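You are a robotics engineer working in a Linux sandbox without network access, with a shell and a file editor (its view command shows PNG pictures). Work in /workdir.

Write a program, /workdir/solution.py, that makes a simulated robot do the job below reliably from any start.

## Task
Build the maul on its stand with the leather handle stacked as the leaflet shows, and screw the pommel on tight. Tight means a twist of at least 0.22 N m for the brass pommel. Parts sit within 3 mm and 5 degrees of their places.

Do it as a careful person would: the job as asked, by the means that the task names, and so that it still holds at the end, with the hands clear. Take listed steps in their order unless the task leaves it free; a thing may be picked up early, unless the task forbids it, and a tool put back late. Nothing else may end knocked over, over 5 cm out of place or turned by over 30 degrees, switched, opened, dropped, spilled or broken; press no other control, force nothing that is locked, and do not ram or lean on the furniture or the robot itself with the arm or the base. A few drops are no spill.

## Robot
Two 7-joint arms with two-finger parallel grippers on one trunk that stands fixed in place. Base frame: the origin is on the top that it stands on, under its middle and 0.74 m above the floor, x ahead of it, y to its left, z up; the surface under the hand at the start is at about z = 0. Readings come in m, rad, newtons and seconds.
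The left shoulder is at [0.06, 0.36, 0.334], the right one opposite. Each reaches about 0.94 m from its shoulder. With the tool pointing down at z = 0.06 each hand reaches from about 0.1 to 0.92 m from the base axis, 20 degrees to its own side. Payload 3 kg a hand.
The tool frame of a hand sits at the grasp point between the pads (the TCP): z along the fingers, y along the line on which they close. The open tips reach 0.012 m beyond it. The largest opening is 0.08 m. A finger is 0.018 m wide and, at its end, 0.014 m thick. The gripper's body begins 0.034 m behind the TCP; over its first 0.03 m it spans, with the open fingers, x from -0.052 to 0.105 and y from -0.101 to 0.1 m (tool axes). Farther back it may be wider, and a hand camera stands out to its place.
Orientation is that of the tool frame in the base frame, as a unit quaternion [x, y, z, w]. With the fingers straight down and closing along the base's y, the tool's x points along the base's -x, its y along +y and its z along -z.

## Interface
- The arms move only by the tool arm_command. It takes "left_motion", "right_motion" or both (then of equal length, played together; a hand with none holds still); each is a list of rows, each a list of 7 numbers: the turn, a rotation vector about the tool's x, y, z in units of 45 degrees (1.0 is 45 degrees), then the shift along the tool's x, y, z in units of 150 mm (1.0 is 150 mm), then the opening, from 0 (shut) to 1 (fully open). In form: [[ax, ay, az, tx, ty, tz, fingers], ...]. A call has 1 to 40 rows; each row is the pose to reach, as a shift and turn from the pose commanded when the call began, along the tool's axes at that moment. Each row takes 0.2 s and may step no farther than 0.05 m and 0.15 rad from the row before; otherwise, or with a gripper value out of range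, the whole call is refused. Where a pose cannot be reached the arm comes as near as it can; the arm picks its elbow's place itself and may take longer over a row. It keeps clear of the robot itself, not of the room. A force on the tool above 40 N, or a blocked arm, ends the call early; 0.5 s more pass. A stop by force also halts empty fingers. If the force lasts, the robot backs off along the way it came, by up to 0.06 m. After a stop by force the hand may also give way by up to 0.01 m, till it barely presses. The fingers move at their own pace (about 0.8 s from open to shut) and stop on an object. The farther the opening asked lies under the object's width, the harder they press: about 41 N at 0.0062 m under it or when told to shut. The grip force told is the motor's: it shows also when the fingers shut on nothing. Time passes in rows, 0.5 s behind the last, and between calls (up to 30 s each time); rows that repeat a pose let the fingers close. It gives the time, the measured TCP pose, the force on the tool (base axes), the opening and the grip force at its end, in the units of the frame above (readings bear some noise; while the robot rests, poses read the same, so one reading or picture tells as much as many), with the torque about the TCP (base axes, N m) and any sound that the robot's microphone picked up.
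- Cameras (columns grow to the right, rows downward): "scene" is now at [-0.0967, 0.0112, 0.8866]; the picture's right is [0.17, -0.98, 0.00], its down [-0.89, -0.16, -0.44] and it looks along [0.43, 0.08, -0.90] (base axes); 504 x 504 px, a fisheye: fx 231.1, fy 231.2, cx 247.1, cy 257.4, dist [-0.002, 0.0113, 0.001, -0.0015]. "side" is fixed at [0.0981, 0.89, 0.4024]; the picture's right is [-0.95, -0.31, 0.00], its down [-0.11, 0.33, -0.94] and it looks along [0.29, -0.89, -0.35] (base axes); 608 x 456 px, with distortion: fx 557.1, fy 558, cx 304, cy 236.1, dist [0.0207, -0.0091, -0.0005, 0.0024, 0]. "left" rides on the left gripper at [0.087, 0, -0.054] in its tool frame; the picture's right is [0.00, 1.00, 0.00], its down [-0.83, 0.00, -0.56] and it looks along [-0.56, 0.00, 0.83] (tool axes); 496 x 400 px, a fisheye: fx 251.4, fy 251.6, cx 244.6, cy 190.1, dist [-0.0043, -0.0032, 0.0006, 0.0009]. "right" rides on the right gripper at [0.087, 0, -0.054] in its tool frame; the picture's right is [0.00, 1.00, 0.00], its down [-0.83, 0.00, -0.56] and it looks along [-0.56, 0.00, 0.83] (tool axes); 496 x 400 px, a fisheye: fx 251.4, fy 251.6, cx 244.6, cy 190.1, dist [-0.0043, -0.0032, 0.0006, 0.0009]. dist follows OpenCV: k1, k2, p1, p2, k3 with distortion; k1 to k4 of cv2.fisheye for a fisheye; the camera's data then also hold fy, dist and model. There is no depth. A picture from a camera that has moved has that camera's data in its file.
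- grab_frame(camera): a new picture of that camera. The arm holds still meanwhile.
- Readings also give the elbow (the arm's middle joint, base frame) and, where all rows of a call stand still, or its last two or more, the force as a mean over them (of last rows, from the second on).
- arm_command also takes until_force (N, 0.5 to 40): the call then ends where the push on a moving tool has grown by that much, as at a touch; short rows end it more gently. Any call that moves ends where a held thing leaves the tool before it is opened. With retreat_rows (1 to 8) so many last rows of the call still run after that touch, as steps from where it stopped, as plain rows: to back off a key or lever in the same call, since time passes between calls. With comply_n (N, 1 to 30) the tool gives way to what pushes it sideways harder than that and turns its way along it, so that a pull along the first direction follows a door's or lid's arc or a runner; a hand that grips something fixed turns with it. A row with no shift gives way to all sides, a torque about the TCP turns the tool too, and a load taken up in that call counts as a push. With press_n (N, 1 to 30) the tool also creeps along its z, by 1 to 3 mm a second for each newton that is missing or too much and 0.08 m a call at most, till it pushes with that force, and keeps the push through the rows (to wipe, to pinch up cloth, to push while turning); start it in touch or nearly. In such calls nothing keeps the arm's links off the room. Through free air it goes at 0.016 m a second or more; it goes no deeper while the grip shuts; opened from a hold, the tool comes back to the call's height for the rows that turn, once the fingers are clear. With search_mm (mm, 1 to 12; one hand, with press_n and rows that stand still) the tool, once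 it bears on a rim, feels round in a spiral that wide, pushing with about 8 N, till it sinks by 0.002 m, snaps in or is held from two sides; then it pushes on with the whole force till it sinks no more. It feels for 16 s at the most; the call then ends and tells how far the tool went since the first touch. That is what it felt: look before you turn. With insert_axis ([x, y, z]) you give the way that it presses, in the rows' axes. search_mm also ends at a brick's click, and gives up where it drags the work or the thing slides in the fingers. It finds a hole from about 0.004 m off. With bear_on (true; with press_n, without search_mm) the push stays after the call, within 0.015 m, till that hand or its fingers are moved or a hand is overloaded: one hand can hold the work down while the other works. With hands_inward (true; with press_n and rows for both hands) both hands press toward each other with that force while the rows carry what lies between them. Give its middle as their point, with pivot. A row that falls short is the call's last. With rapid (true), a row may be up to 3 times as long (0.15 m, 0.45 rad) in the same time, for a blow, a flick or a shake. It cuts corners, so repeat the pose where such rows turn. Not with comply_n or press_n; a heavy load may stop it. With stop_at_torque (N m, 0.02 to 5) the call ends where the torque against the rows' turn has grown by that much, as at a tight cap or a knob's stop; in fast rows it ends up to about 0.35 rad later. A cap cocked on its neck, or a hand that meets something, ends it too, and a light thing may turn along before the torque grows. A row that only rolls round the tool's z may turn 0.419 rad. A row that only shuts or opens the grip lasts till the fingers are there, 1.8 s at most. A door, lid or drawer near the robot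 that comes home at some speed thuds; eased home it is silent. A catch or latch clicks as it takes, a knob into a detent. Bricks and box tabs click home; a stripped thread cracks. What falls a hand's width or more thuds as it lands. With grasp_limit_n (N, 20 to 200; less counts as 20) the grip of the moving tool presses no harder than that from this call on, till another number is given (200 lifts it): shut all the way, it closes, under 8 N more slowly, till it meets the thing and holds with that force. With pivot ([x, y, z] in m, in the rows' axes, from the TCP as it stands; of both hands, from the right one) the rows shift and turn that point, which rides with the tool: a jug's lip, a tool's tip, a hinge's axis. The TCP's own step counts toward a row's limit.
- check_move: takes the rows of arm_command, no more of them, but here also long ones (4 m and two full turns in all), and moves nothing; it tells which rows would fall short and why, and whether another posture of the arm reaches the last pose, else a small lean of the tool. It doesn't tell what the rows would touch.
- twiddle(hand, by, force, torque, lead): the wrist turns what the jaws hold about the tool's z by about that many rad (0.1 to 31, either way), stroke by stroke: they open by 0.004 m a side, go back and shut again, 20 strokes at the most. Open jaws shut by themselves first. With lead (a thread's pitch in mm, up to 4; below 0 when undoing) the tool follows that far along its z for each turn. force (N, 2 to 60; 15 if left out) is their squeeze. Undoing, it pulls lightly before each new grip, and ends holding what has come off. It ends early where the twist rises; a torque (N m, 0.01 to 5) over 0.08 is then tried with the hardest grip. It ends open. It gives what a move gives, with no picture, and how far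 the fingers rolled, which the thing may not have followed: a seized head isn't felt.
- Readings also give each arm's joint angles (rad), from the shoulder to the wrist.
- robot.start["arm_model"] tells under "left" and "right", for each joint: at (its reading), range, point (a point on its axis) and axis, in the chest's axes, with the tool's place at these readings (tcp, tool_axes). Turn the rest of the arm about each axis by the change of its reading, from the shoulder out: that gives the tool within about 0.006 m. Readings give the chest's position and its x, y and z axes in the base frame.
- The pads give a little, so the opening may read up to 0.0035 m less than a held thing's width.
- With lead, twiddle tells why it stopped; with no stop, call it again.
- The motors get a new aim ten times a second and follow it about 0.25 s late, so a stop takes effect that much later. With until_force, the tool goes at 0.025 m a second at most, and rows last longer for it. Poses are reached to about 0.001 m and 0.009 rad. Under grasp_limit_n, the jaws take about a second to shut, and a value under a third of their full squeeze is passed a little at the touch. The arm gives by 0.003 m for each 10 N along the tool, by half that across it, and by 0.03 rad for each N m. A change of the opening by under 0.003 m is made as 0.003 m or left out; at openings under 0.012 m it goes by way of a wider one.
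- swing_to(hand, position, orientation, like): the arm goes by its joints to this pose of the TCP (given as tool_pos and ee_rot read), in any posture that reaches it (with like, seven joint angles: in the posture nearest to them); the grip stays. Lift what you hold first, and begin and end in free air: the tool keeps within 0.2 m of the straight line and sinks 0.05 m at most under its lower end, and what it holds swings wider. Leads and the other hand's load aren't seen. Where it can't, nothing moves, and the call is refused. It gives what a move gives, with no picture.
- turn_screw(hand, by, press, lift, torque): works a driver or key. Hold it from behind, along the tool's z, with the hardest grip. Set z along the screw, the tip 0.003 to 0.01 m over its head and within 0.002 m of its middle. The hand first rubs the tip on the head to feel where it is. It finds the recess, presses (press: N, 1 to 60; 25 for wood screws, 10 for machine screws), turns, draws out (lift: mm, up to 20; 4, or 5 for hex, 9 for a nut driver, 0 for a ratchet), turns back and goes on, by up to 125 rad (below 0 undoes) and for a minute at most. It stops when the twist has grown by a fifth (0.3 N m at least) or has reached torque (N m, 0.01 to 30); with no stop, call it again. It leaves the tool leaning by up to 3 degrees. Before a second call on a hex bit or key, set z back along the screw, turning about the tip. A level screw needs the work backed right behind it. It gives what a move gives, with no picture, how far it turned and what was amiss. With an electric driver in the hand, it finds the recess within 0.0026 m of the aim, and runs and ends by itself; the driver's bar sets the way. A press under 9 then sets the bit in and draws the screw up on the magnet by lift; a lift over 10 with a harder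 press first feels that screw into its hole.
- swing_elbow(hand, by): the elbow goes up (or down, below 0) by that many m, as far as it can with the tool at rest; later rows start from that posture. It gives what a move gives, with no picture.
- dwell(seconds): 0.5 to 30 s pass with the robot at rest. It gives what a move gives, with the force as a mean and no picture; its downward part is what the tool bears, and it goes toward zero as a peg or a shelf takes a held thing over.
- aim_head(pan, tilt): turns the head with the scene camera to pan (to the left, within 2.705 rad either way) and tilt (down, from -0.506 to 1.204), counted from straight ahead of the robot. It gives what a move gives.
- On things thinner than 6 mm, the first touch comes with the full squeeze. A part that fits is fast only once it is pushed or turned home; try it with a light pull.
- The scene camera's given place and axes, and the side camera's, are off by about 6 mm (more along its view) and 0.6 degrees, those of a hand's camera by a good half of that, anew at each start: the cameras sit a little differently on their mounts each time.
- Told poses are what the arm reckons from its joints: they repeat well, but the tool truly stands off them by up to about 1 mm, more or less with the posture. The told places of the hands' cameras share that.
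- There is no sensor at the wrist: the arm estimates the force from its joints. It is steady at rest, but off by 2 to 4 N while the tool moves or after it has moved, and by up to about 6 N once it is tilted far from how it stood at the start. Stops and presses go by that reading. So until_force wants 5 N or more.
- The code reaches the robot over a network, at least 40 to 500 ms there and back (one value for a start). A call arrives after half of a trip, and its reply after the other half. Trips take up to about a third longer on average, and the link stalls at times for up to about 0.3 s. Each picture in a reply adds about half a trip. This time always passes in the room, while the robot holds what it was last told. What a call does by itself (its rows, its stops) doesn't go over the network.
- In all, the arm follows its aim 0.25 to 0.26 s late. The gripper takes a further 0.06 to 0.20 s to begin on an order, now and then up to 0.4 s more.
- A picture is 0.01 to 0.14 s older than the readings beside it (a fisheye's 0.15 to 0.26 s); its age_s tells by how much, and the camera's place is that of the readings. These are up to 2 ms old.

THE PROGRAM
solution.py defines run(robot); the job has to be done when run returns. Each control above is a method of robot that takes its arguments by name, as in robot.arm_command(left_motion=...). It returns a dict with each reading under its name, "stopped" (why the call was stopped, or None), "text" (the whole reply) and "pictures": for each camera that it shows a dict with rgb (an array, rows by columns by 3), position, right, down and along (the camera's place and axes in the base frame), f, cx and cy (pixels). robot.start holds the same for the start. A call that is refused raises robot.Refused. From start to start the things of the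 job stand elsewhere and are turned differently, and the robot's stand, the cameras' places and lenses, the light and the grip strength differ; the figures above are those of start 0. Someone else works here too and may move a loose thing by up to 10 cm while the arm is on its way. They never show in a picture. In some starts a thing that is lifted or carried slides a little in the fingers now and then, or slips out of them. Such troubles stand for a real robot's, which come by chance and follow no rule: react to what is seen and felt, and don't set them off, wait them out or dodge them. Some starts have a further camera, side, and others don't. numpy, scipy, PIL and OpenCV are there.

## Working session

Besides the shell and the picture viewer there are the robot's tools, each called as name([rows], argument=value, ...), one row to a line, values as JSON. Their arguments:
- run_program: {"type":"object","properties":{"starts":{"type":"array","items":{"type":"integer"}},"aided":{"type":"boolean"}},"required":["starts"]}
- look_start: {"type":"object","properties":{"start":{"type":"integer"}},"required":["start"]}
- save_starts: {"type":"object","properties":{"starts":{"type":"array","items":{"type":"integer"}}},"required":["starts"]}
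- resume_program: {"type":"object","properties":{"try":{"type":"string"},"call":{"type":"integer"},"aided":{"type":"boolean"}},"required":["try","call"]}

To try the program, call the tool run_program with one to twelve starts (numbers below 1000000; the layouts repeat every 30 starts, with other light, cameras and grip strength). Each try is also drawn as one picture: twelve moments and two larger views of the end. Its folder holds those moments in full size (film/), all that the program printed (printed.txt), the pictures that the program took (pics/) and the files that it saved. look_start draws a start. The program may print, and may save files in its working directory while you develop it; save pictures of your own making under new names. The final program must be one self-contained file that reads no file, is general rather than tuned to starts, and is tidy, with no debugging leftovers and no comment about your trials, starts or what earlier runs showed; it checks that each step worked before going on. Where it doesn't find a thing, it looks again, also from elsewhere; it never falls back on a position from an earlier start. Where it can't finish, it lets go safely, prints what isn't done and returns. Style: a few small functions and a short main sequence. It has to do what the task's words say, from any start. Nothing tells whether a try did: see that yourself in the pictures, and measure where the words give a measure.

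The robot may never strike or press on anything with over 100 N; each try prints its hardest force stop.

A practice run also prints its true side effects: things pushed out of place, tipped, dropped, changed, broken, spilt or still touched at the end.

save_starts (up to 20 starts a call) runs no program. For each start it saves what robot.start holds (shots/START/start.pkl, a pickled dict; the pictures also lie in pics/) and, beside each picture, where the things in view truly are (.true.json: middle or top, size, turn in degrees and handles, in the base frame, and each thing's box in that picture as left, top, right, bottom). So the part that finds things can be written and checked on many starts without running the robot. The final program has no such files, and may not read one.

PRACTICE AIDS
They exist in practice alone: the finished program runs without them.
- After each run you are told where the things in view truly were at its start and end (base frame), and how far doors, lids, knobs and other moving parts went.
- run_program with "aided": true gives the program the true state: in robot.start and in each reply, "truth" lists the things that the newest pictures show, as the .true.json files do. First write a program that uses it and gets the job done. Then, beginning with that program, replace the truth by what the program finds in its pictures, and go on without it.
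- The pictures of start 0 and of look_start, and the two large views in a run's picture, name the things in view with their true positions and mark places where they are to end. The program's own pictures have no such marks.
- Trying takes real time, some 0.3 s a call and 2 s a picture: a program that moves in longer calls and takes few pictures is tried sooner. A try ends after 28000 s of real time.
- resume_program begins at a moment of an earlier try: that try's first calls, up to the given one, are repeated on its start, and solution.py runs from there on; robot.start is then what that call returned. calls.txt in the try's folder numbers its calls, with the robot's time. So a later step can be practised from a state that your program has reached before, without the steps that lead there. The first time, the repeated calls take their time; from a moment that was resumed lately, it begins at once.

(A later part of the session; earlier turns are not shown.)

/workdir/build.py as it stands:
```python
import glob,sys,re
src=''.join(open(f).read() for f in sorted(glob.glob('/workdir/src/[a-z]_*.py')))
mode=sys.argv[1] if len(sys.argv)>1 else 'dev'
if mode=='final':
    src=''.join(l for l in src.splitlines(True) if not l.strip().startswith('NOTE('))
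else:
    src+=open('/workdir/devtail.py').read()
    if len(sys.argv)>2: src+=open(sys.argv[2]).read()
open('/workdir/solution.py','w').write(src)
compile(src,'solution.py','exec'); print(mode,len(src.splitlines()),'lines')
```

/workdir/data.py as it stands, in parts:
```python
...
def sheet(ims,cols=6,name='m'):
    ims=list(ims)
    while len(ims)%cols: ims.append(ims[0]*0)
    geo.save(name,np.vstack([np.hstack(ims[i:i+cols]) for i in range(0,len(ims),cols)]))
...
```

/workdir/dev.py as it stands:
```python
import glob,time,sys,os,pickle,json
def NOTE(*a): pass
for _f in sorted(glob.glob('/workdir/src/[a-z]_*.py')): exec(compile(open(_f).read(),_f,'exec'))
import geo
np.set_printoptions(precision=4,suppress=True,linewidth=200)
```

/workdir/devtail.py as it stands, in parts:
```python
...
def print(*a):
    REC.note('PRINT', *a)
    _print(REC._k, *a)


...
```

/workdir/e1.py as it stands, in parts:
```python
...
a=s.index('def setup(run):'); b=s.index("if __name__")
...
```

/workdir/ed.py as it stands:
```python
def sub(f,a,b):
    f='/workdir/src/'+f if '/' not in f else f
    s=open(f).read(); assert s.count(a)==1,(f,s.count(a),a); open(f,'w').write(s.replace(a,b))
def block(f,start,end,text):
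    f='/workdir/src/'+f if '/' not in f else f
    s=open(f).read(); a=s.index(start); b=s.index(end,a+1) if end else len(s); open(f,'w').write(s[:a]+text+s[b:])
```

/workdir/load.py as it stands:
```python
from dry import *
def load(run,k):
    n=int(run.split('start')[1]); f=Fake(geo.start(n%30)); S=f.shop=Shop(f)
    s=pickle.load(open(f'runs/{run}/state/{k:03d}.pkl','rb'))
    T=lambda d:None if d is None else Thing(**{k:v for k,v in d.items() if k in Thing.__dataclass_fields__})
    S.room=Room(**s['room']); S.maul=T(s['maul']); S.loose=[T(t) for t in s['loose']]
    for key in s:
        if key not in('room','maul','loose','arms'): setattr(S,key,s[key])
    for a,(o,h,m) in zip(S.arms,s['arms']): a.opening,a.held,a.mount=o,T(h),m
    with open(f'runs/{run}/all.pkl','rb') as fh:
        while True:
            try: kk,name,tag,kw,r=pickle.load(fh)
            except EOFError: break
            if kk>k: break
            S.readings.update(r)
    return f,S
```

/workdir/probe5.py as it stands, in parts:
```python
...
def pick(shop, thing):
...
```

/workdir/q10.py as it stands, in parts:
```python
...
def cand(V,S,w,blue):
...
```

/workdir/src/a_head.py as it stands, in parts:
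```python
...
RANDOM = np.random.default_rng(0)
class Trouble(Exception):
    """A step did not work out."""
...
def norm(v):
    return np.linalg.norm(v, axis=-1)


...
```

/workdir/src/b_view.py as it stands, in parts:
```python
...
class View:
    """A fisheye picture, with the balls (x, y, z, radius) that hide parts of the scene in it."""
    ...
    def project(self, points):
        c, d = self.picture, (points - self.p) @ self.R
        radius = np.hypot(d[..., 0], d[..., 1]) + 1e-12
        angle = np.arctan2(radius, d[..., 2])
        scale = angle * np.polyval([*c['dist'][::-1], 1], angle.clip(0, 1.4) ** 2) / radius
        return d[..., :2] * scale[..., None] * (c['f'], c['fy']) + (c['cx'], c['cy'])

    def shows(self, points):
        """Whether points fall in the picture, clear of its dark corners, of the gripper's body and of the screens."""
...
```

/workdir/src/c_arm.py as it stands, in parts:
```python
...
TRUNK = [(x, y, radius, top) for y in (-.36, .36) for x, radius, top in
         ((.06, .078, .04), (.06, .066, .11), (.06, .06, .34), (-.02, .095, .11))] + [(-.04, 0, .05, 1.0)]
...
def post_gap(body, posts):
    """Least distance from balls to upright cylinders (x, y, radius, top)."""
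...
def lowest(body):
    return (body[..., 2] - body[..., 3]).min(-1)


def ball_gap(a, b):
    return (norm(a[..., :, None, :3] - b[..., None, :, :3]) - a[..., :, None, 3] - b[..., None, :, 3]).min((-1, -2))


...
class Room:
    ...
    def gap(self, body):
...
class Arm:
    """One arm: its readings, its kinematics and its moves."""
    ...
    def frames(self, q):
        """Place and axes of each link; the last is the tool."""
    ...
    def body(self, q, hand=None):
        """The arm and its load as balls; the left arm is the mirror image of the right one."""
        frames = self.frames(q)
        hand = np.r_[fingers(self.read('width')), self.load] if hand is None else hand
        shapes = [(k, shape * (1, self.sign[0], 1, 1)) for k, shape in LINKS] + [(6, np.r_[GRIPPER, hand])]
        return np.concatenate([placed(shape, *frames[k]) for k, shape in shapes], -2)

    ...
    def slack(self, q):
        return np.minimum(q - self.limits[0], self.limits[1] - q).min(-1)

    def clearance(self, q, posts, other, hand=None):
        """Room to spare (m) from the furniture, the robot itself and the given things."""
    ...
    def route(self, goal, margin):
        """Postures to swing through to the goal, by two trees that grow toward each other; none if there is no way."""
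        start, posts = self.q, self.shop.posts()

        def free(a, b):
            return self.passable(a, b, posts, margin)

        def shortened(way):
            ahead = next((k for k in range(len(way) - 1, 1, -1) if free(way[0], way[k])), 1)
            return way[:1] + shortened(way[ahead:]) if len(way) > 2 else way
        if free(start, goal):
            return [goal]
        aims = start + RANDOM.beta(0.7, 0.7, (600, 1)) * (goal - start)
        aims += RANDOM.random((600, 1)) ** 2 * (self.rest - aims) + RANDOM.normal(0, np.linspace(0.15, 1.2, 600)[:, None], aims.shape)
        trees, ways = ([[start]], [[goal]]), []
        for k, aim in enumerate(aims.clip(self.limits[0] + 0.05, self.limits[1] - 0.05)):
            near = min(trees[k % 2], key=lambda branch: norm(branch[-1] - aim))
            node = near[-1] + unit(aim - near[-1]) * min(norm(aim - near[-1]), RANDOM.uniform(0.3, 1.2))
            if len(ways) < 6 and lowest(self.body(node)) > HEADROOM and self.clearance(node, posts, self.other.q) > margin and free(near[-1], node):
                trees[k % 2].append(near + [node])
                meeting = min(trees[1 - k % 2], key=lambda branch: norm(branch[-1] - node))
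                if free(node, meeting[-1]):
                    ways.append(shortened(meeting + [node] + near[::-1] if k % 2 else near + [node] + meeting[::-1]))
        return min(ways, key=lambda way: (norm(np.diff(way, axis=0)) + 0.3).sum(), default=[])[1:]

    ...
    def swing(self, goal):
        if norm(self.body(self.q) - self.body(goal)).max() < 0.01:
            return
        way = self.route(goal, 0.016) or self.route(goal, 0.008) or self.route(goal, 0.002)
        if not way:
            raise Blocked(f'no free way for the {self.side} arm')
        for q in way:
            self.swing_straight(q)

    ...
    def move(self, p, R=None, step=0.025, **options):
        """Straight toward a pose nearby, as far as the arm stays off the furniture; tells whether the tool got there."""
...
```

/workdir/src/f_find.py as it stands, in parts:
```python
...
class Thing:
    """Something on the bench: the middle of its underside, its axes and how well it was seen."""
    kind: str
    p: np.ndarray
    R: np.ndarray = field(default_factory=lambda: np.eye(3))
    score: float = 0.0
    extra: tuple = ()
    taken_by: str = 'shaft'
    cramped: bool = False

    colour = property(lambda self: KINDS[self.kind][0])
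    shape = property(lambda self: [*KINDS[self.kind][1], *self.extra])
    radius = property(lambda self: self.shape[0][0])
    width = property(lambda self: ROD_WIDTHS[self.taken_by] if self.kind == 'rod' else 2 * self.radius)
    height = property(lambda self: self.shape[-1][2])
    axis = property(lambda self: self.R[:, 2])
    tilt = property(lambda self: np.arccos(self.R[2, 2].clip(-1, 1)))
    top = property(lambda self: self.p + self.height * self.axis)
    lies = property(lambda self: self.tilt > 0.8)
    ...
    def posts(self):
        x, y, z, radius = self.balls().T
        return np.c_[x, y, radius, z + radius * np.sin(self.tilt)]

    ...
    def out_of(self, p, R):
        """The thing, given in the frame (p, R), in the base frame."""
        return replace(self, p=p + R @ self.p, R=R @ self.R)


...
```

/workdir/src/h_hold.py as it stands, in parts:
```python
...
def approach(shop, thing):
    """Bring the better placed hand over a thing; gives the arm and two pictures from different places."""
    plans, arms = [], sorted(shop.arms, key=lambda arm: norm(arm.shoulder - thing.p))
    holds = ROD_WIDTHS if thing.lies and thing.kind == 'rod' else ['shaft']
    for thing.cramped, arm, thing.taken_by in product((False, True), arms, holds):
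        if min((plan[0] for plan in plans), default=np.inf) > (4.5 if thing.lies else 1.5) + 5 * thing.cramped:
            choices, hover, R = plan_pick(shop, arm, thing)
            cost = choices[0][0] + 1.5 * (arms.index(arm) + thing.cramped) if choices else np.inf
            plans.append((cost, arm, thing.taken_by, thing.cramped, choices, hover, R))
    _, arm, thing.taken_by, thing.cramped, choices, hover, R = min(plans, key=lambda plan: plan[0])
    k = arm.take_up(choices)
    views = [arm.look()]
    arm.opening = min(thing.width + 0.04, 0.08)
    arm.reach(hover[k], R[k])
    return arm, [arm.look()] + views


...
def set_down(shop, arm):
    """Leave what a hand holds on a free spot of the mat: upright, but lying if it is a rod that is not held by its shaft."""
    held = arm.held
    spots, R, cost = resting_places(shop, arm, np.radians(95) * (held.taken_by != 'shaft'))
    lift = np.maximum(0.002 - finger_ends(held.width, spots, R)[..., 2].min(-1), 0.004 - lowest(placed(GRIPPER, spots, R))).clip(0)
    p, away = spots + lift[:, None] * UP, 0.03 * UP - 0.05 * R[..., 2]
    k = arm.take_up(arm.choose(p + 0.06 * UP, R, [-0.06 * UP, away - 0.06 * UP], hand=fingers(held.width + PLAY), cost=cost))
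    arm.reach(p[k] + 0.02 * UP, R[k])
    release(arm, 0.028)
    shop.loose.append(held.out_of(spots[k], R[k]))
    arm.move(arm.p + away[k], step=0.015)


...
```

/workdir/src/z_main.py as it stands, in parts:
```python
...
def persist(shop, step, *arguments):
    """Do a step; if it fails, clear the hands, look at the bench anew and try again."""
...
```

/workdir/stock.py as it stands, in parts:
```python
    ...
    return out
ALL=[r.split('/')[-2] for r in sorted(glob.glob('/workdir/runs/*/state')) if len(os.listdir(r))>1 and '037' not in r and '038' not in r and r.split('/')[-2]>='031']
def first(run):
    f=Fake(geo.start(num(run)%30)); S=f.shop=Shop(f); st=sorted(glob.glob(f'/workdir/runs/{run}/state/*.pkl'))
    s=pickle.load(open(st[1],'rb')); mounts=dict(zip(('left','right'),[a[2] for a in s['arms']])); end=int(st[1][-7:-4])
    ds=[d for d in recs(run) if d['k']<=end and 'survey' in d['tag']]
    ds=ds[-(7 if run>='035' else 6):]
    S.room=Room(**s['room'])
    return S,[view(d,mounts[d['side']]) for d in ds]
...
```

View /workdir/v/m.png

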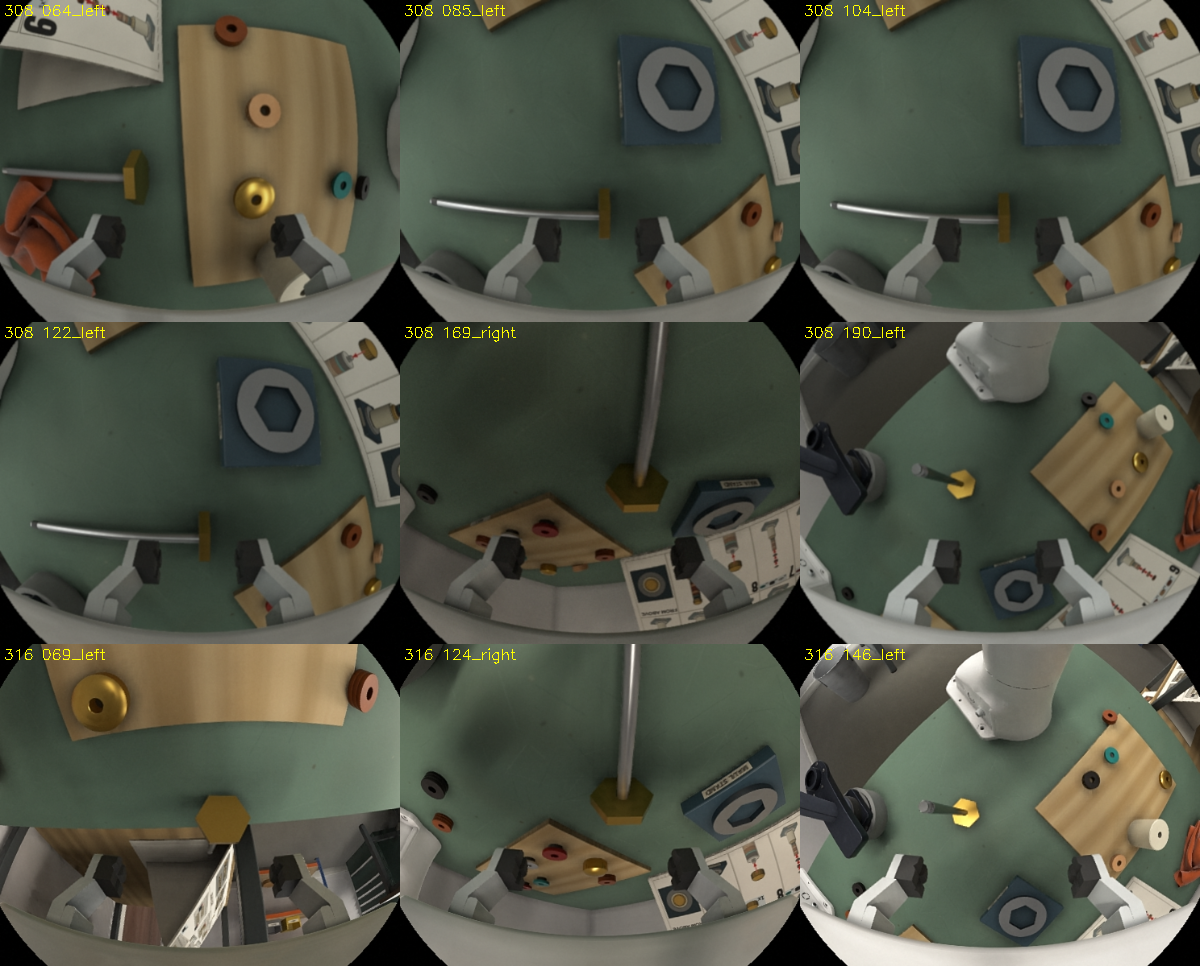

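```bash
cd /workdir && cat > q16.py <<'EOF'
from load import *
import io,contextlib
dev.Arm.look=lambda s:None; dev.recognise=lambda shop,th,v:setattr(shop.robot,'w',th.width) or True; dev.measure=lambda *a:None; dev.sits_right=lambda *a:True
dev.survey=lambda *a:None
L=[int(x) for x in sys.argv[3].split(',')] if len(sys.argv)>3 else (3,6,8,10,16,17,23,24,26)
ALL=[r.split('/')[-2] for r in sorted(glob.glob('/workdir/runs/*/state')) if len(os.listdir(r))>1 and r.split('/')[-2][:3] in('029','031','035','036','040','041') and num(r.split('/')[-2])%30 in L]
op=dev.pick
for run in ALL[int(sys.argv[1])::2]:
  for seed in range(int(sys.argv[2])):
    k=int(sorted(glob.glob(f'/workdir/runs/{run}/state/*.pkl'))[1][-7:-4]); f,S=load(run,k); out=[]; t0=time.time()
    dev.RANDOM=np.random.default_rng(seed)
    if seed:
        for t in S.loose:
            if t.kind=='rod': t.p=t.p+dev.RANDOM.normal(0,0.001,3)
        S.room.left+=dev.RANDOM.normal(0,0.003); S.room.far+=dev.RANDOM.normal(0,0.003)
    def pk(shop,th):
        f.w=th.width; a=op(shop,th); out.append('%s%s%s'%('^'*th.cramped,th.taken_by if th.lies else 'top',a.side[0].upper())); return a
    dev.pick=pk; buf=io.StringIO()
    with contextlib.redirect_stdout(buf):
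        try: persist(S,build_on,'rod')
        except Trouble as e: out.append('FAIL')
    print(run,num(run)%30,seed,' '.join(out),'swings',f.swings,'%.0fs'%(time.time()-t0),buf.getvalue().replace('no free way for the','nfw').replace('\n','; '),flush=True)
EOF
(timeout 500 python q16.py 0 2 > v/a.txt 2>&1 &  timeout 500 python q16.py 1 2 > v/b.txt 2>&1; wait); cat v/a.txt v/b.txt | sort -k2,2n -s | cut -c1-220
```

```text
035_start183 3 0 shaftL topR swings 7 1s 
035_start183 3 1 shaftL topR swings 7 1s 
036_start183 3 0 shaftL topR swings 7 2s 
036_start183 3 1 shaftL topR swings 7 2s 
041_start243 3 0 shaftL topR swings 7 1s 
041_start243 3 1 shaftL topR swings 7 1s 
035_start186 6 0 shaftL topL swings 7 2s 
035_start186 6 1 shaftL topL swings 7 2s 
029_start68 8 0 facesL shaftR topR swings 13 6s 
029_start68 8 1 facesL shaftR topR swings 13 5s 
031_start128 8 0 facesL shaftR topL swings 12 7s 
031_start128 8 1 facesL shaftR topL swings 12 6s 
041_start218 8 0 facesL shaftR topR swings 12 5s 
041_start218 8 1 facesL shaftR topR swings 12 5s 
029_start106 16 0 ^rimL facesL shaftR topL swings 19 8s 
029_start106 16 1 rimL facesL shaftR topL swings 19 7s 
031_start166 16 0 ^rimL shaftR topL swings 16 6s 
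031_start166 16 1 rimL shaftR topL swings 13 6s 
036_start196 16 0 ^rimL shaftR topR swings 17 13s nfw left arm; nfw left arm; nfw left arm; 
036_start196 16 1 rimL shaftR topR swings 12 5s 
040_start226 16 0 ^rimL shaftR topR swings 16 7s 
040_start226 16 1 rimL shaftR topR swings 14 6s 
029_start76 16 0 rimL shaftR topL swings 17 11s nfw left arm; nfw left arm; nfw left arm; 
029_start76 16 1 rimL shaftR topL swings 15 16s nfw left arm; nfw left arm; nfw left arm; nfw left arm; the left arm cannot get there; trying again; 
031_start136 16 0 rimL shaftR topR swings 16 7s 
031_start136 16 1 rimL shaftR topR swings 15 6s 
029_start77 17 0 neckL shaftR topL swings 13 5s 
029_start77 17 1 neckL shaftR topL swings 14 4s 
031_start137 17 0 neckL shaftR topL swings 12 5s 
031_start137 17 1 neckL shaftR topL swings 12 6s 
029_start107 17 0 neckL shaftR topL swings 21 8s 
029_start107 17 1 neckL shaftR topL swings 23 10s nfw left arm; 
036_start197 17 0 neckL facesR shaftR topL swings 18 7s 
036_start197 17 1 neckL facesR shaftR topL swings 19 7s 
036_start203 23 0 shaftL topL swings 7 3s 
036_start203 23 1 shaftL topL swings 7 3s 
029_start84 24 0 neckL shaftR topL swings 15 4s 
029_start84 24 1 neckL shaftR topL swings 10 4s 
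031_start144 24 0 neckL shaftR topL swings 10 3s 
031_start144 24 1 neckL shaftR topL swings 10 4s 
036_start204 24 0 neckL shaftR topL swings 14 4s 
036_start204 24 1 neckL shaftR topL swings 15 4s 
040_start234 24 0 neckL shaftR topL swings 10 3s 
040_start234 24 1 neckL shaftR topL swings 10 3s 
```

```bash
cd /workdir && cat > q17.py <<'EOF'
from load import *
dev.Arm.look=lambda s:None; dev.recognise=lambda shop,th,v:setattr(shop.robot,'w',th.width) or True
np.set_printoptions(precision=3,suppress=True,linewidth=200)
for run,seed in (('029_start76',1),('029_start76',0),('036_start196',0),('031_start136',0)):
    k=int(sorted(glob.glob(f'/workdir/runs/{run}/state/*.pkl'))[1][-7:-4]); f,S=load(run,k)
    dev.RANDOM=np.random.default_rng(seed)
    if seed:
        for t in S.loose:
            if t.kind=='rod': t.p=t.p+dev.RANDOM.normal(0,0.001,3)
        S.room.left+=dev.RANDOM.normal(0,0.003); S.room.far+=dev.RANDOM.normal(0,0.003)
    rod=[t for t in S.loose if t.kind=='rod'][0]; f.w=0.048; a=pick(S,rod); h=a.held.out_of(a.p,a.R); b=a.body(a.q)
    print(run,seed,'q',a.q,'p',a.p,'rod',h.p,h.top,'left',S.room.left,'far',S.room.far)
    print('  room',S.room.gap(b[3:])-0.012,'low',lowest(b),'trunk',post_gap(b[6:],TRUNK)-.039,'self',ball_gap(b[:6],b[11:])-.025,'posts',post_gap(b[6:],S.posts())-.004)
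    def tu(arm,choices):
        for c,i,q in choices[:1]+choices[3:30:9]:
            t0=time.time(); print('   %.1f'%c,q,arm.frames(q)[-1][0],'%.3f'%arm.clearance(q,S.posts(),arm.other.q),[len(arm.route(q,m)) for m in (.016,.008,.002)],'%.1fs'%(time.time()-t0))
        raise Trouble()
    keep=dev.Arm.take_up; dev.Arm.take_up=tu
    try: set_down(S,a)
    except Trouble: pass
    dev.Arm.take_up=keep
EOF
python q17.py
```

```text
029_start76 1 q [ 1.533  0.816 -1.453  2.887  1.157  0.381  0.487] p [0.37  0.533 0.138] rod [0.369 0.529 0.139] [0.383 0.721 0.063] left 0.6580905283051884 far 0.7427160676000193
  room 0.02226499491811711 low 0.05894339065238028 trunk 0.05292376241928596 self 0.05090390224664889 posts 0.06719961218782869
   1.3 [ 0.66   0.407  0.502  2.245 -0.098  1.288 -2.917] [0.198 0.006 0.102] 0.047 [0, 0, 0] 2.3s
   1.4 [ 0.182  0.634  0.981  2.23  -0.377  1.358 -2.673] [0.198 0.006 0.102] 0.047 [0, 0, 0] 2.5s
   1.8 [-0.001  0.704  1.157  2.36  -0.469  1.341 -2.552] [0.168 0.036 0.102] 0.036 [0, 0, 0] 1.9s
   2.1 [ 0.362  0.484  0.454  2.139  0.349  1.134 -2.552] [ 0.316 -0.028  0.102] 0.063 [0, 0, 0] 2.2s
029_start76 0 q [ 1.505  0.795 -1.44   2.883  1.155  0.356  0.477] p [0.37  0.536 0.135] rod [0.369 0.532 0.137] [0.383 0.724 0.061] left 0.6620000000000015 far 0.74
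  room 0.022606174706127736 low 0.05687711832249127 trunk 0.061084130651890146 self 0.0523184987348938 posts 0.06752860973316144
   1.3 [ 0.66   0.407  0.502  2.245 -0.098  1.288 -2.917] [0.198 0.006 0.102] 0.047 [0, 0, 0] 2.2s
   1.4 [ 0.182  0.634  0.981  2.23  -0.377  1.358 -2.673] [0.198 0.006 0.102] 0.047 [0, 0, 0] 2.2s
   1.8 [-0.001  0.704  1.157  2.36  -0.469  1.341 -2.552] [0.168 0.036 0.102] 0.036 [0, 0, 0] 2.1s
   2.1 [ 0.362  0.484  0.454  2.139  0.349  1.134 -2.552] [ 0.316 -0.028  0.102] 0.063 [5, 0, 0] 2.5s
036_start196 0 q [ 1.374  1.488 -1.561  2.764  1.53   1.314  0.114] p [0.372 0.55  0.142] rod [0.371 0.546 0.143] [0.385 0.738 0.066] left 0.6620000000000015 far 0.74
  room 0.009192523307528885 low 0.062062166226185246 trunk 0.09783195998880864 self 0.08906727337564097 posts 0.10131284215144354
   1.4 [ 0.687  0.201  0.515  2.584 -0.057  0.852 -2.917] [0.168 0.036 0.082] 0.024 [0, 0, 0] 1.9s
   1.5 [ 0.294  0.272  0.695  2.54   0.029  0.822 -2.673] [0.226 0.034 0.082] 0.055 [0, 0, 0] 2.0s
   1.7 [ 0.416  0.344  0.561  2.4    0.009  0.882 -2.673] [0.256 0.004 0.082] 0.048 [0, 0, 0] 1.9s
   1.8 [-0.226  0.877  1.312  2.517 -0.863  1.186 -2.308] [0.168 0.036 0.082] 0.033 [0, 7, 0] 2.2s
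031_start136 0 q [ 1.41   1.488 -1.549  2.734  1.484  1.293  0.369] p [0.384 0.538 0.141] rod [0.385 0.534 0.143] [0.364 0.727 0.071] left 0.6580000000000015 far 0.74
  room 0.01564703220531609 low 0.06705338182290907 trunk 0.08533301730767659 self 0.09852033511693184 posts 0.0892109867684219
   1.4 [ 0.655  0.205  0.544  2.584 -0.061  0.852 -2.917] [0.168 0.036 0.082] 0.025 [0, 0, 5] 2.5s
   1.5 [ 0.702  0.217  0.31   2.538  0.187  0.832 -2.795] [0.226 0.034 0.082] 0.055 [4, 5, 0] 3.1s
   1.7 [-0.252  0.591  1.161  2.522 -0.461  0.898 -2.308] [0.226 0.034 0.082] 0.055 [0, 0, 5] 2.0s
   1.8 [ 0.355  0.282  0.892  2.577 -0.47   0.909 -3.039] [0.17  0.036 0.082] 0.009 [0, 0, 4] 2.8s
```

```bash
cd /workdir && cat > q17.py <<'EOF'
from load import *
dev.Arm.look=lambda s:None; dev.recognise=lambda shop,th,v:setattr(shop.robot,'w',th.width) or True
np.set_printoptions(precision=3,suppress=True,linewidth=200)
for ex in [((0,0,0),(0,0,.04),(0,-.05,0.02)),((.03,-.07,0.04),(.04,0,.02),(.05,-.09,.06))][int(sys.argv[1])]:
  res=[]
  for run,seed in (('029_start76',0),('036_start196',0),('031_start136',0),('029_start106',0),('040_start226',0)):
    k=int(sorted(glob.glob(f'/workdir/runs/{run}/state/*.pkl'))[1][-7:-4]); f,S=load(run,k)
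    dev.RANDOM=np.random.default_rng(seed)
    rod=[t for t in S.loose if t.kind=='rod'][0]; f.w=0.048; a=pick(S,rod)
    ok=a.move(a.p+ex); out=[]
    def tu(arm,choices):
        for c,i,q in choices[:1]+choices[3:30:9]:
            out.append(len(arm.route(q,.016) or arm.route(q,.008) or arm.route(q,.002)))
        raise Trouble()
    keep=dev.Arm.take_up; dev.Arm.take_up=tu
    try: set_down(S,a)
    except Trouble: pass
    dev.Arm.take_up=keep
    res.append('%s cl%.3f sl%.2f %s'%(int(ok),a.clearance(a.q,S.posts(),a.other.q),a.slack(a.q),out))
  print(ex,' | '.join(res),flush=True)
EOF
(timeout 500 python q17.py 0 > v/a.txt 2>&1 &  timeout 500 python q17.py 1 > v/b.txt 2>&1; wait); cat v/a.txt v/b.txt
```

```text
(0, 0, 0) 1 cl0.023 sl0.15 [0, 0, 0, 5] | 1 cl0.009 sl0.24 [0, 0, 0, 7] | 1 cl0.016 sl0.24 [5, 4, 0, 5] | 1 cl0.009 sl0.26 [5, 0, 0, 0] | 1 cl0.009 sl0.23 [5, 4, 7, 6]
(0, 0, 0.04) 1 cl0.023 sl0.13 [5, 0, 0, 5] | 1 cl0.009 sl0.23 [0, 4, 0, 6] | 1 cl0.016 sl0.24 [4, 5, 0, 5] | 1 cl0.009 sl0.27 [5, 4, 0, 0] | 1 cl0.009 sl0.22 [4, 4, 0, 0]
(0, -0.05, 0.02) 1 cl-0.025 sl0.10 [5, 6, 5, 4] | 1 cl0.030 sl0.21 [5, 4, 0, 5] | 1 cl0.023 sl0.23 [5, 4, 7, 0] | 1 cl0.026 sl0.20 [4, 0, 7, 4] | 1 cl0.027 sl0.21 [0, 5, 5, 7]
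(0.03, -0.07, 0.04) 1 cl-0.034 sl0.18 [5, 0, 0, 5] | 1 cl0.024 sl0.22 [5, 4, 0, 4] | 1 cl0.020 sl0.22 [5, 6, 4, 4] | 1 cl0.019 sl0.28 [3, 5, 4, 0] | 1 cl0.021 sl0.20 [0, 6, 0, 8]
(0.04, 0, 0.02) 1 cl0.023 sl0.25 [4, 5, 0, 5] | 1 cl0.009 sl0.24 [5, 4, 0, 0] | 1 cl0.016 sl0.24 [4, 5, 0, 0] | 1 cl0.009 sl0.31 [4, 0, 4, 0] | 1 cl0.009 sl0.23 [4, 4, 0, 0]
(0.05, -0.09, 0.06) 1 cl-0.044 sl0.24 [4, 5, 5, 4] | 1 cl0.016 sl0.21 [5, 3, 5, 4] | 1 cl0.014 sl0.22 [3, 4, 4, 5] | 1 cl0.009 sl0.28 [5, 4, 4, 5] | 1 cl0.013 sl0.20 [5, 3, 4, 5]
```

```bash
cd /workdir && cat > e_tmp.py <<'EOF'
from ed import *
sub('src/c_arm.py',"""        aims = start + RANDOM.beta(0.7, 0.7, (600, 1)) * (goal - start)
        aims += RANDOM.random((600, 1)) ** 2 * (self.rest - aims) + RANDOM.normal(0, np.linspace(0.15, 1.2, 600)[:, None], aims.shape)
""","""        spread = np.tile(np.linspace(0.15, 1.2, 600), 4)[:, None]
        aims = start + RANDOM.beta(0.7, 0.7, spread.shape) * (goal - start)
        aims += RANDOM.random(spread.shape) ** 2 * (self.rest - aims) + RANDOM.normal(0, spread, aims.shape)
""")
sub('src/c_arm.py',"""            near = min(trees[k % 2], key=lambda branch: norm(branch[-1] - aim))
""","""            if len(ways) >= (6 if k < 600 else 1):
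                break
            near = min(trees[k % 2], key=lambda branch: norm(branch[-1] - aim))
""")
sub('src/c_arm.py',"if len(ways) < 6 and lowest(self.body(node))","if lowest(self.body(node))")
EOF
python e_tmp.py; sed -i 's/^for ex in .*/for ex in [((0,0,0),),((0,0,.001),)][int(sys.argv[1])]:/; s/out.append(len(arm.route(q,.016) or arm.route(q,.008) or arm.route(q,.002)))/t0=time.time(); out.append((len(arm.route(q,.016) or arm.route(q,.008) or arm.route(q,.002)),round(time.time()-t0)))/' q17.py; (timeout 500 python q17.py 0 > v/a.txt 2>&1 &  timeout 500 python q17.py 1 > v/b.txt 2>&1; wait); cat v/a.txt v/b.txt
```

```text
(0, 0, 0) 1 cl0.023 sl0.15 [(6, 1), (5, 3), (5, 1), (6, 2)] | 1 cl0.009 sl0.24 [(5, 2), (5, 1), (6, 2), (4, 3)] | 1 cl0.016 sl0.24 [(6, 2), (5, 2), (6, 1), (6, 1)] | 1 cl0.009 sl0.26 [(4, 2), (5, 1), (6, 2), (5, 2)] | 1 cl0.009 sl0.23 [(5, 2), (6, 1), (7, 2), (6, 3)]
(0, 0, 0.001) 1 cl0.023 sl0.15 [(6, 1), (5, 3), (5, 1), (6, 2)] | 1 cl0.009 sl0.24 [(6, 2), (5, 2), (5, 2), (4, 1)] | 1 cl0.016 sl0.24 [(6, 2), (4, 1), (6, 1), (4, 1)] | 1 cl0.009 sl0.26 [(4, 2), (5, 1), (7, 2), (5, 2)] | 1 cl0.009 sl0.23 [(6, 3), (5, 1), (6, 1), (7, 2)]
```

```bash
cd /workdir && cat > e_tmp.py <<'EOF'
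from ed import *
sub('src/f_find.py',"""    cramped: bool = False
""","""    cramped: bool = False
    laid_out: bool = False
""")
sub('src/h_hold.py',"""            cost = choices[0][0] + 1.5 * (arms.index(arm) + thing.cramped) if choices else np.inf
""","""            detour = 1.5 * (arms.index(arm) + thing.cramped) + 6 * (thing.laid_out and thing.taken_by != 'shaft')
            cost = choices[0][0] + detour if choices else np.inf
""")
sub('src/h_hold.py',"shop.loose.append(held.out_of(spots[k], R[k]))","shop.loose.append(replace(held.out_of(spots[k], R[k]), laid_out=True))")
EOF
python e_tmp.py; (timeout 560 python q16.py 0 3 8,16,17,24 > v/a.txt 2>&1 &  timeout 560 python q16.py 1 3 8,16,17,24 > v/b.txt 2>&1; wait); cat v/a.txt v/b.txt | sort -k2,2n -s | cut -c1-160
```

```text
029_start68 8 0 facesL shaftR topR swings 11 5s 
029_start68 8 1 facesL shaftR topR swings 12 5s 
029_start68 8 2 facesL shaftR topR swings 13 6s 
031_start128 8 0 facesL shaftR topL swings 11 6s 
031_start128 8 1 facesL shaftR topL swings 12 6s 
031_start128 8 2 facesL shaftR topL swings 12 6s 
041_start218 8 0 facesL shaftR topR swings 12 4s 
041_start218 8 1 facesL shaftR topR swings 12 5s 
041_start218 8 2 facesL shaftR topR swings 13 5s 
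029_start106 16 0 ^rimL shaftR topL swings 15 6s 
029_start106 16 1 rimL shaftR topL swings 15 7s 
029_start106 16 2 rimL shaftR topL swings 15 6s 
031_start166 16 0 ^rimL shaftR topL swings 18 5s 
031_start166 16 1 rimL shaftR topL swings 14 6s 
031_start166 16 2 rimL shaftR topL swings 13 6s 
040_start226 16 0 ^rimL shaftR topR swings 16 6s 
040_start226 16 1 rimL shaftR topR swings 14 6s 
040_start226 16 2 rimL shaftR topR swings 13 6s 
029_start76 16 0 rimL shaftR topL swings 17 5s 
029_start76 16 1 rimL shaftR topL swings 16 6s 
029_start76 16 2 rimL shaftR topL swings 16 10s 
031_start136 16 0 rimL shaftR topR swings 17 6s 
031_start136 16 1 rimL shaftR topR swings 16 6s 
031_start136 16 2 rimL shaftR topR swings 17 5s the left arm cannot get there; trying again; the left arm cannot get there; trying again; 
036_start196 16 0 ^rimL shaftR topR swings 15 6s 
036_start196 16 1 rimL shaftR topR swings 15 6s 
036_start196 16 2 rimL shaftR topR swings 13 6s 
029_start77 17 0 neckL shaftR topL swings 12 4s 
029_start77 17 1 neckL shaftR topL swings 14 5s 
029_start77 17 2 neckL shaftR topL swings 13 4s 
031_start137 17 0 neckL shaftR topL swings 13 4s 
031_start137 17 1 neckL shaftR topL swings 13 5s 
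031_start137 17 2 neckL shaftR topL swings 13 4s 
036_start197 17 0 neckL facesR shaftR topL swings 18 7s 
036_start197 17 1 neckL facesR shaftR topL swings 19 7s 
036_start197 17 2 neckL facesR shaftR topL swings 20 7s 
029_start107 17 0 neckL shaftR topL swings 23 7s 
029_start107 17 1 neckL shaftR topL swings 21 11s 
029_start107 17 2 neckL shaftR topL swings 19 14s 
029_start84 24 0 neckL shaftR topL swings 12 4s 
029_start84 24 1 neckL shaftR topL swings 10 3s 
029_start84 24 2 neckL shaftR topL swings 13 4s 
031_start144 24 0 neckL shaftR topL swings 10 3s 
031_start144 24 1 neckL shaftR topL swings 10 3s 
031_start144 24 2 neckL shaftR topL swings 14 4s 
036_start204 24 0 neckL shaftR topL swings 13 3s 
036_start204 24 1 neckL shaftR topL swings 14 3s 
036_start204 24 2 neckL shaftR topL swings 15 4s 
040_start234 24 0 neckL shaftR topL swings 10 3s 
040_start234 24 1 neckL shaftR topL swings 10 3s 
040_start234 24 2 neckL shaftR topL swings 10 3s 
```

```bash
cd /workdir && cat > q18.py <<'EOF'
import sys,glob,json
from dev import *
from data import crop,sheet
# last side-on pictures of the stack in final runs: q18.py run x y ...
def load(f):
    c=json.load(open(f[:-4]+'.json')); c['rgb']=cv2.imread(f)[...,::-1].copy(); return c
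ims=[]
for run,x,y in zip(*[iter(sys.argv[1:])]*3):
    p=np.array([float(x),float(y),0.0]); fs=sorted(glob.glob(f'/workdir/runs/{run}/pics/*t.png')); cand=[]
    for f in fs[-26:]:
        c=load(f)
        c.setdefault('f',c.get('fx')); v=View(c); P=p+np.array([[0,0,.09],[0,0,.22]])
        if v.shows(P).all(): cand.append((norm(np.diff(v.project(P),axis=0))[0],f,v))
    for _,f,v in sorted(cand,key=lambda c:-c[0])[:2]:
        uv=v.project(p+np.array([[0,0,.06],[0,0,.23]])); c=uv.mean(0); k=150/(norm(uv[0]-uv[1])*0.7)
        im=cv2.warpAffine(v.picture['rgb'],np.array([[-k,0,150+k*c[0]],[0,-k,150+k*c[1]]]),(300,300),flags=cv2.INTER_CUBIC); cv2.putText(im,run[-3:]+' '+f.split('/')[-1],(3,13),0,0.42,(255,255,0),1); ims.append(im)
sheet(ims,4)
EOF
python -c "
import json,glob; print(json.load(open(sorted(glob.glob('/workdir/runs/042_start303/pics/*t.json'))[-1])).keys())"; python q18.py 042_start303 .297 -.068 042_start317 .277 .024 042_start314 .312 .022 042_start300 .351 .009
```

```text
dict_keys(['position', 'right', 'down', 'along', 'f', 'cx', 'cy', 'fy', 'dist', 'model', 'age_s'])
```

View /workdir/v/m.png

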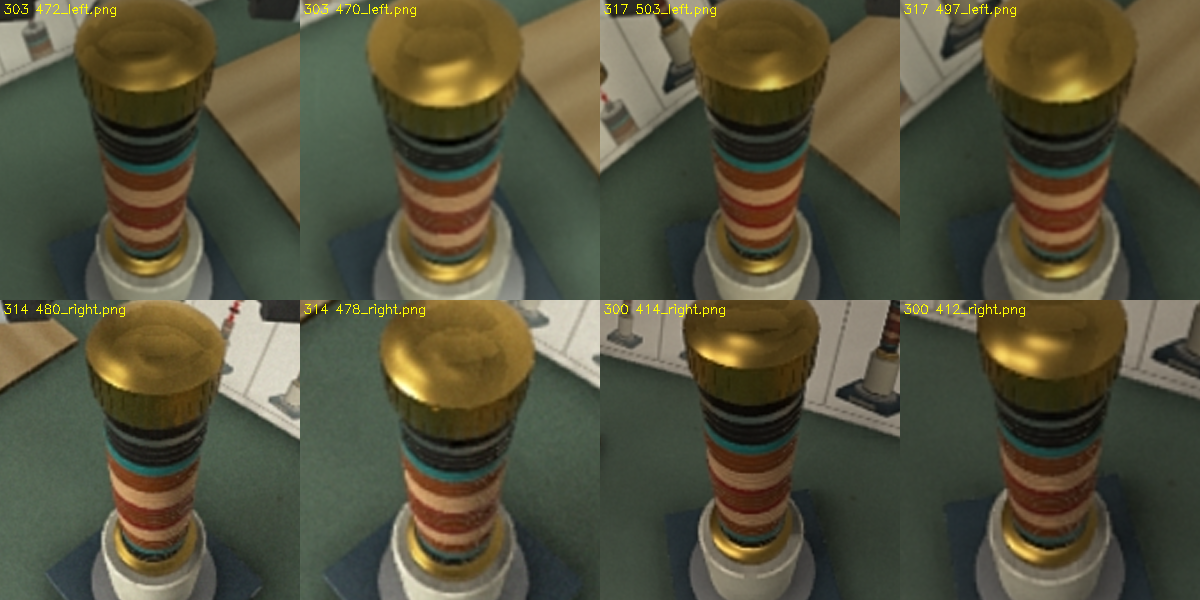

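```bash
cd /workdir && python build.py final && cp solution.py final_043.py && rm -rf src_bak_043 && cp -r src src_bak_043
```

```text
final 1384 lines
```

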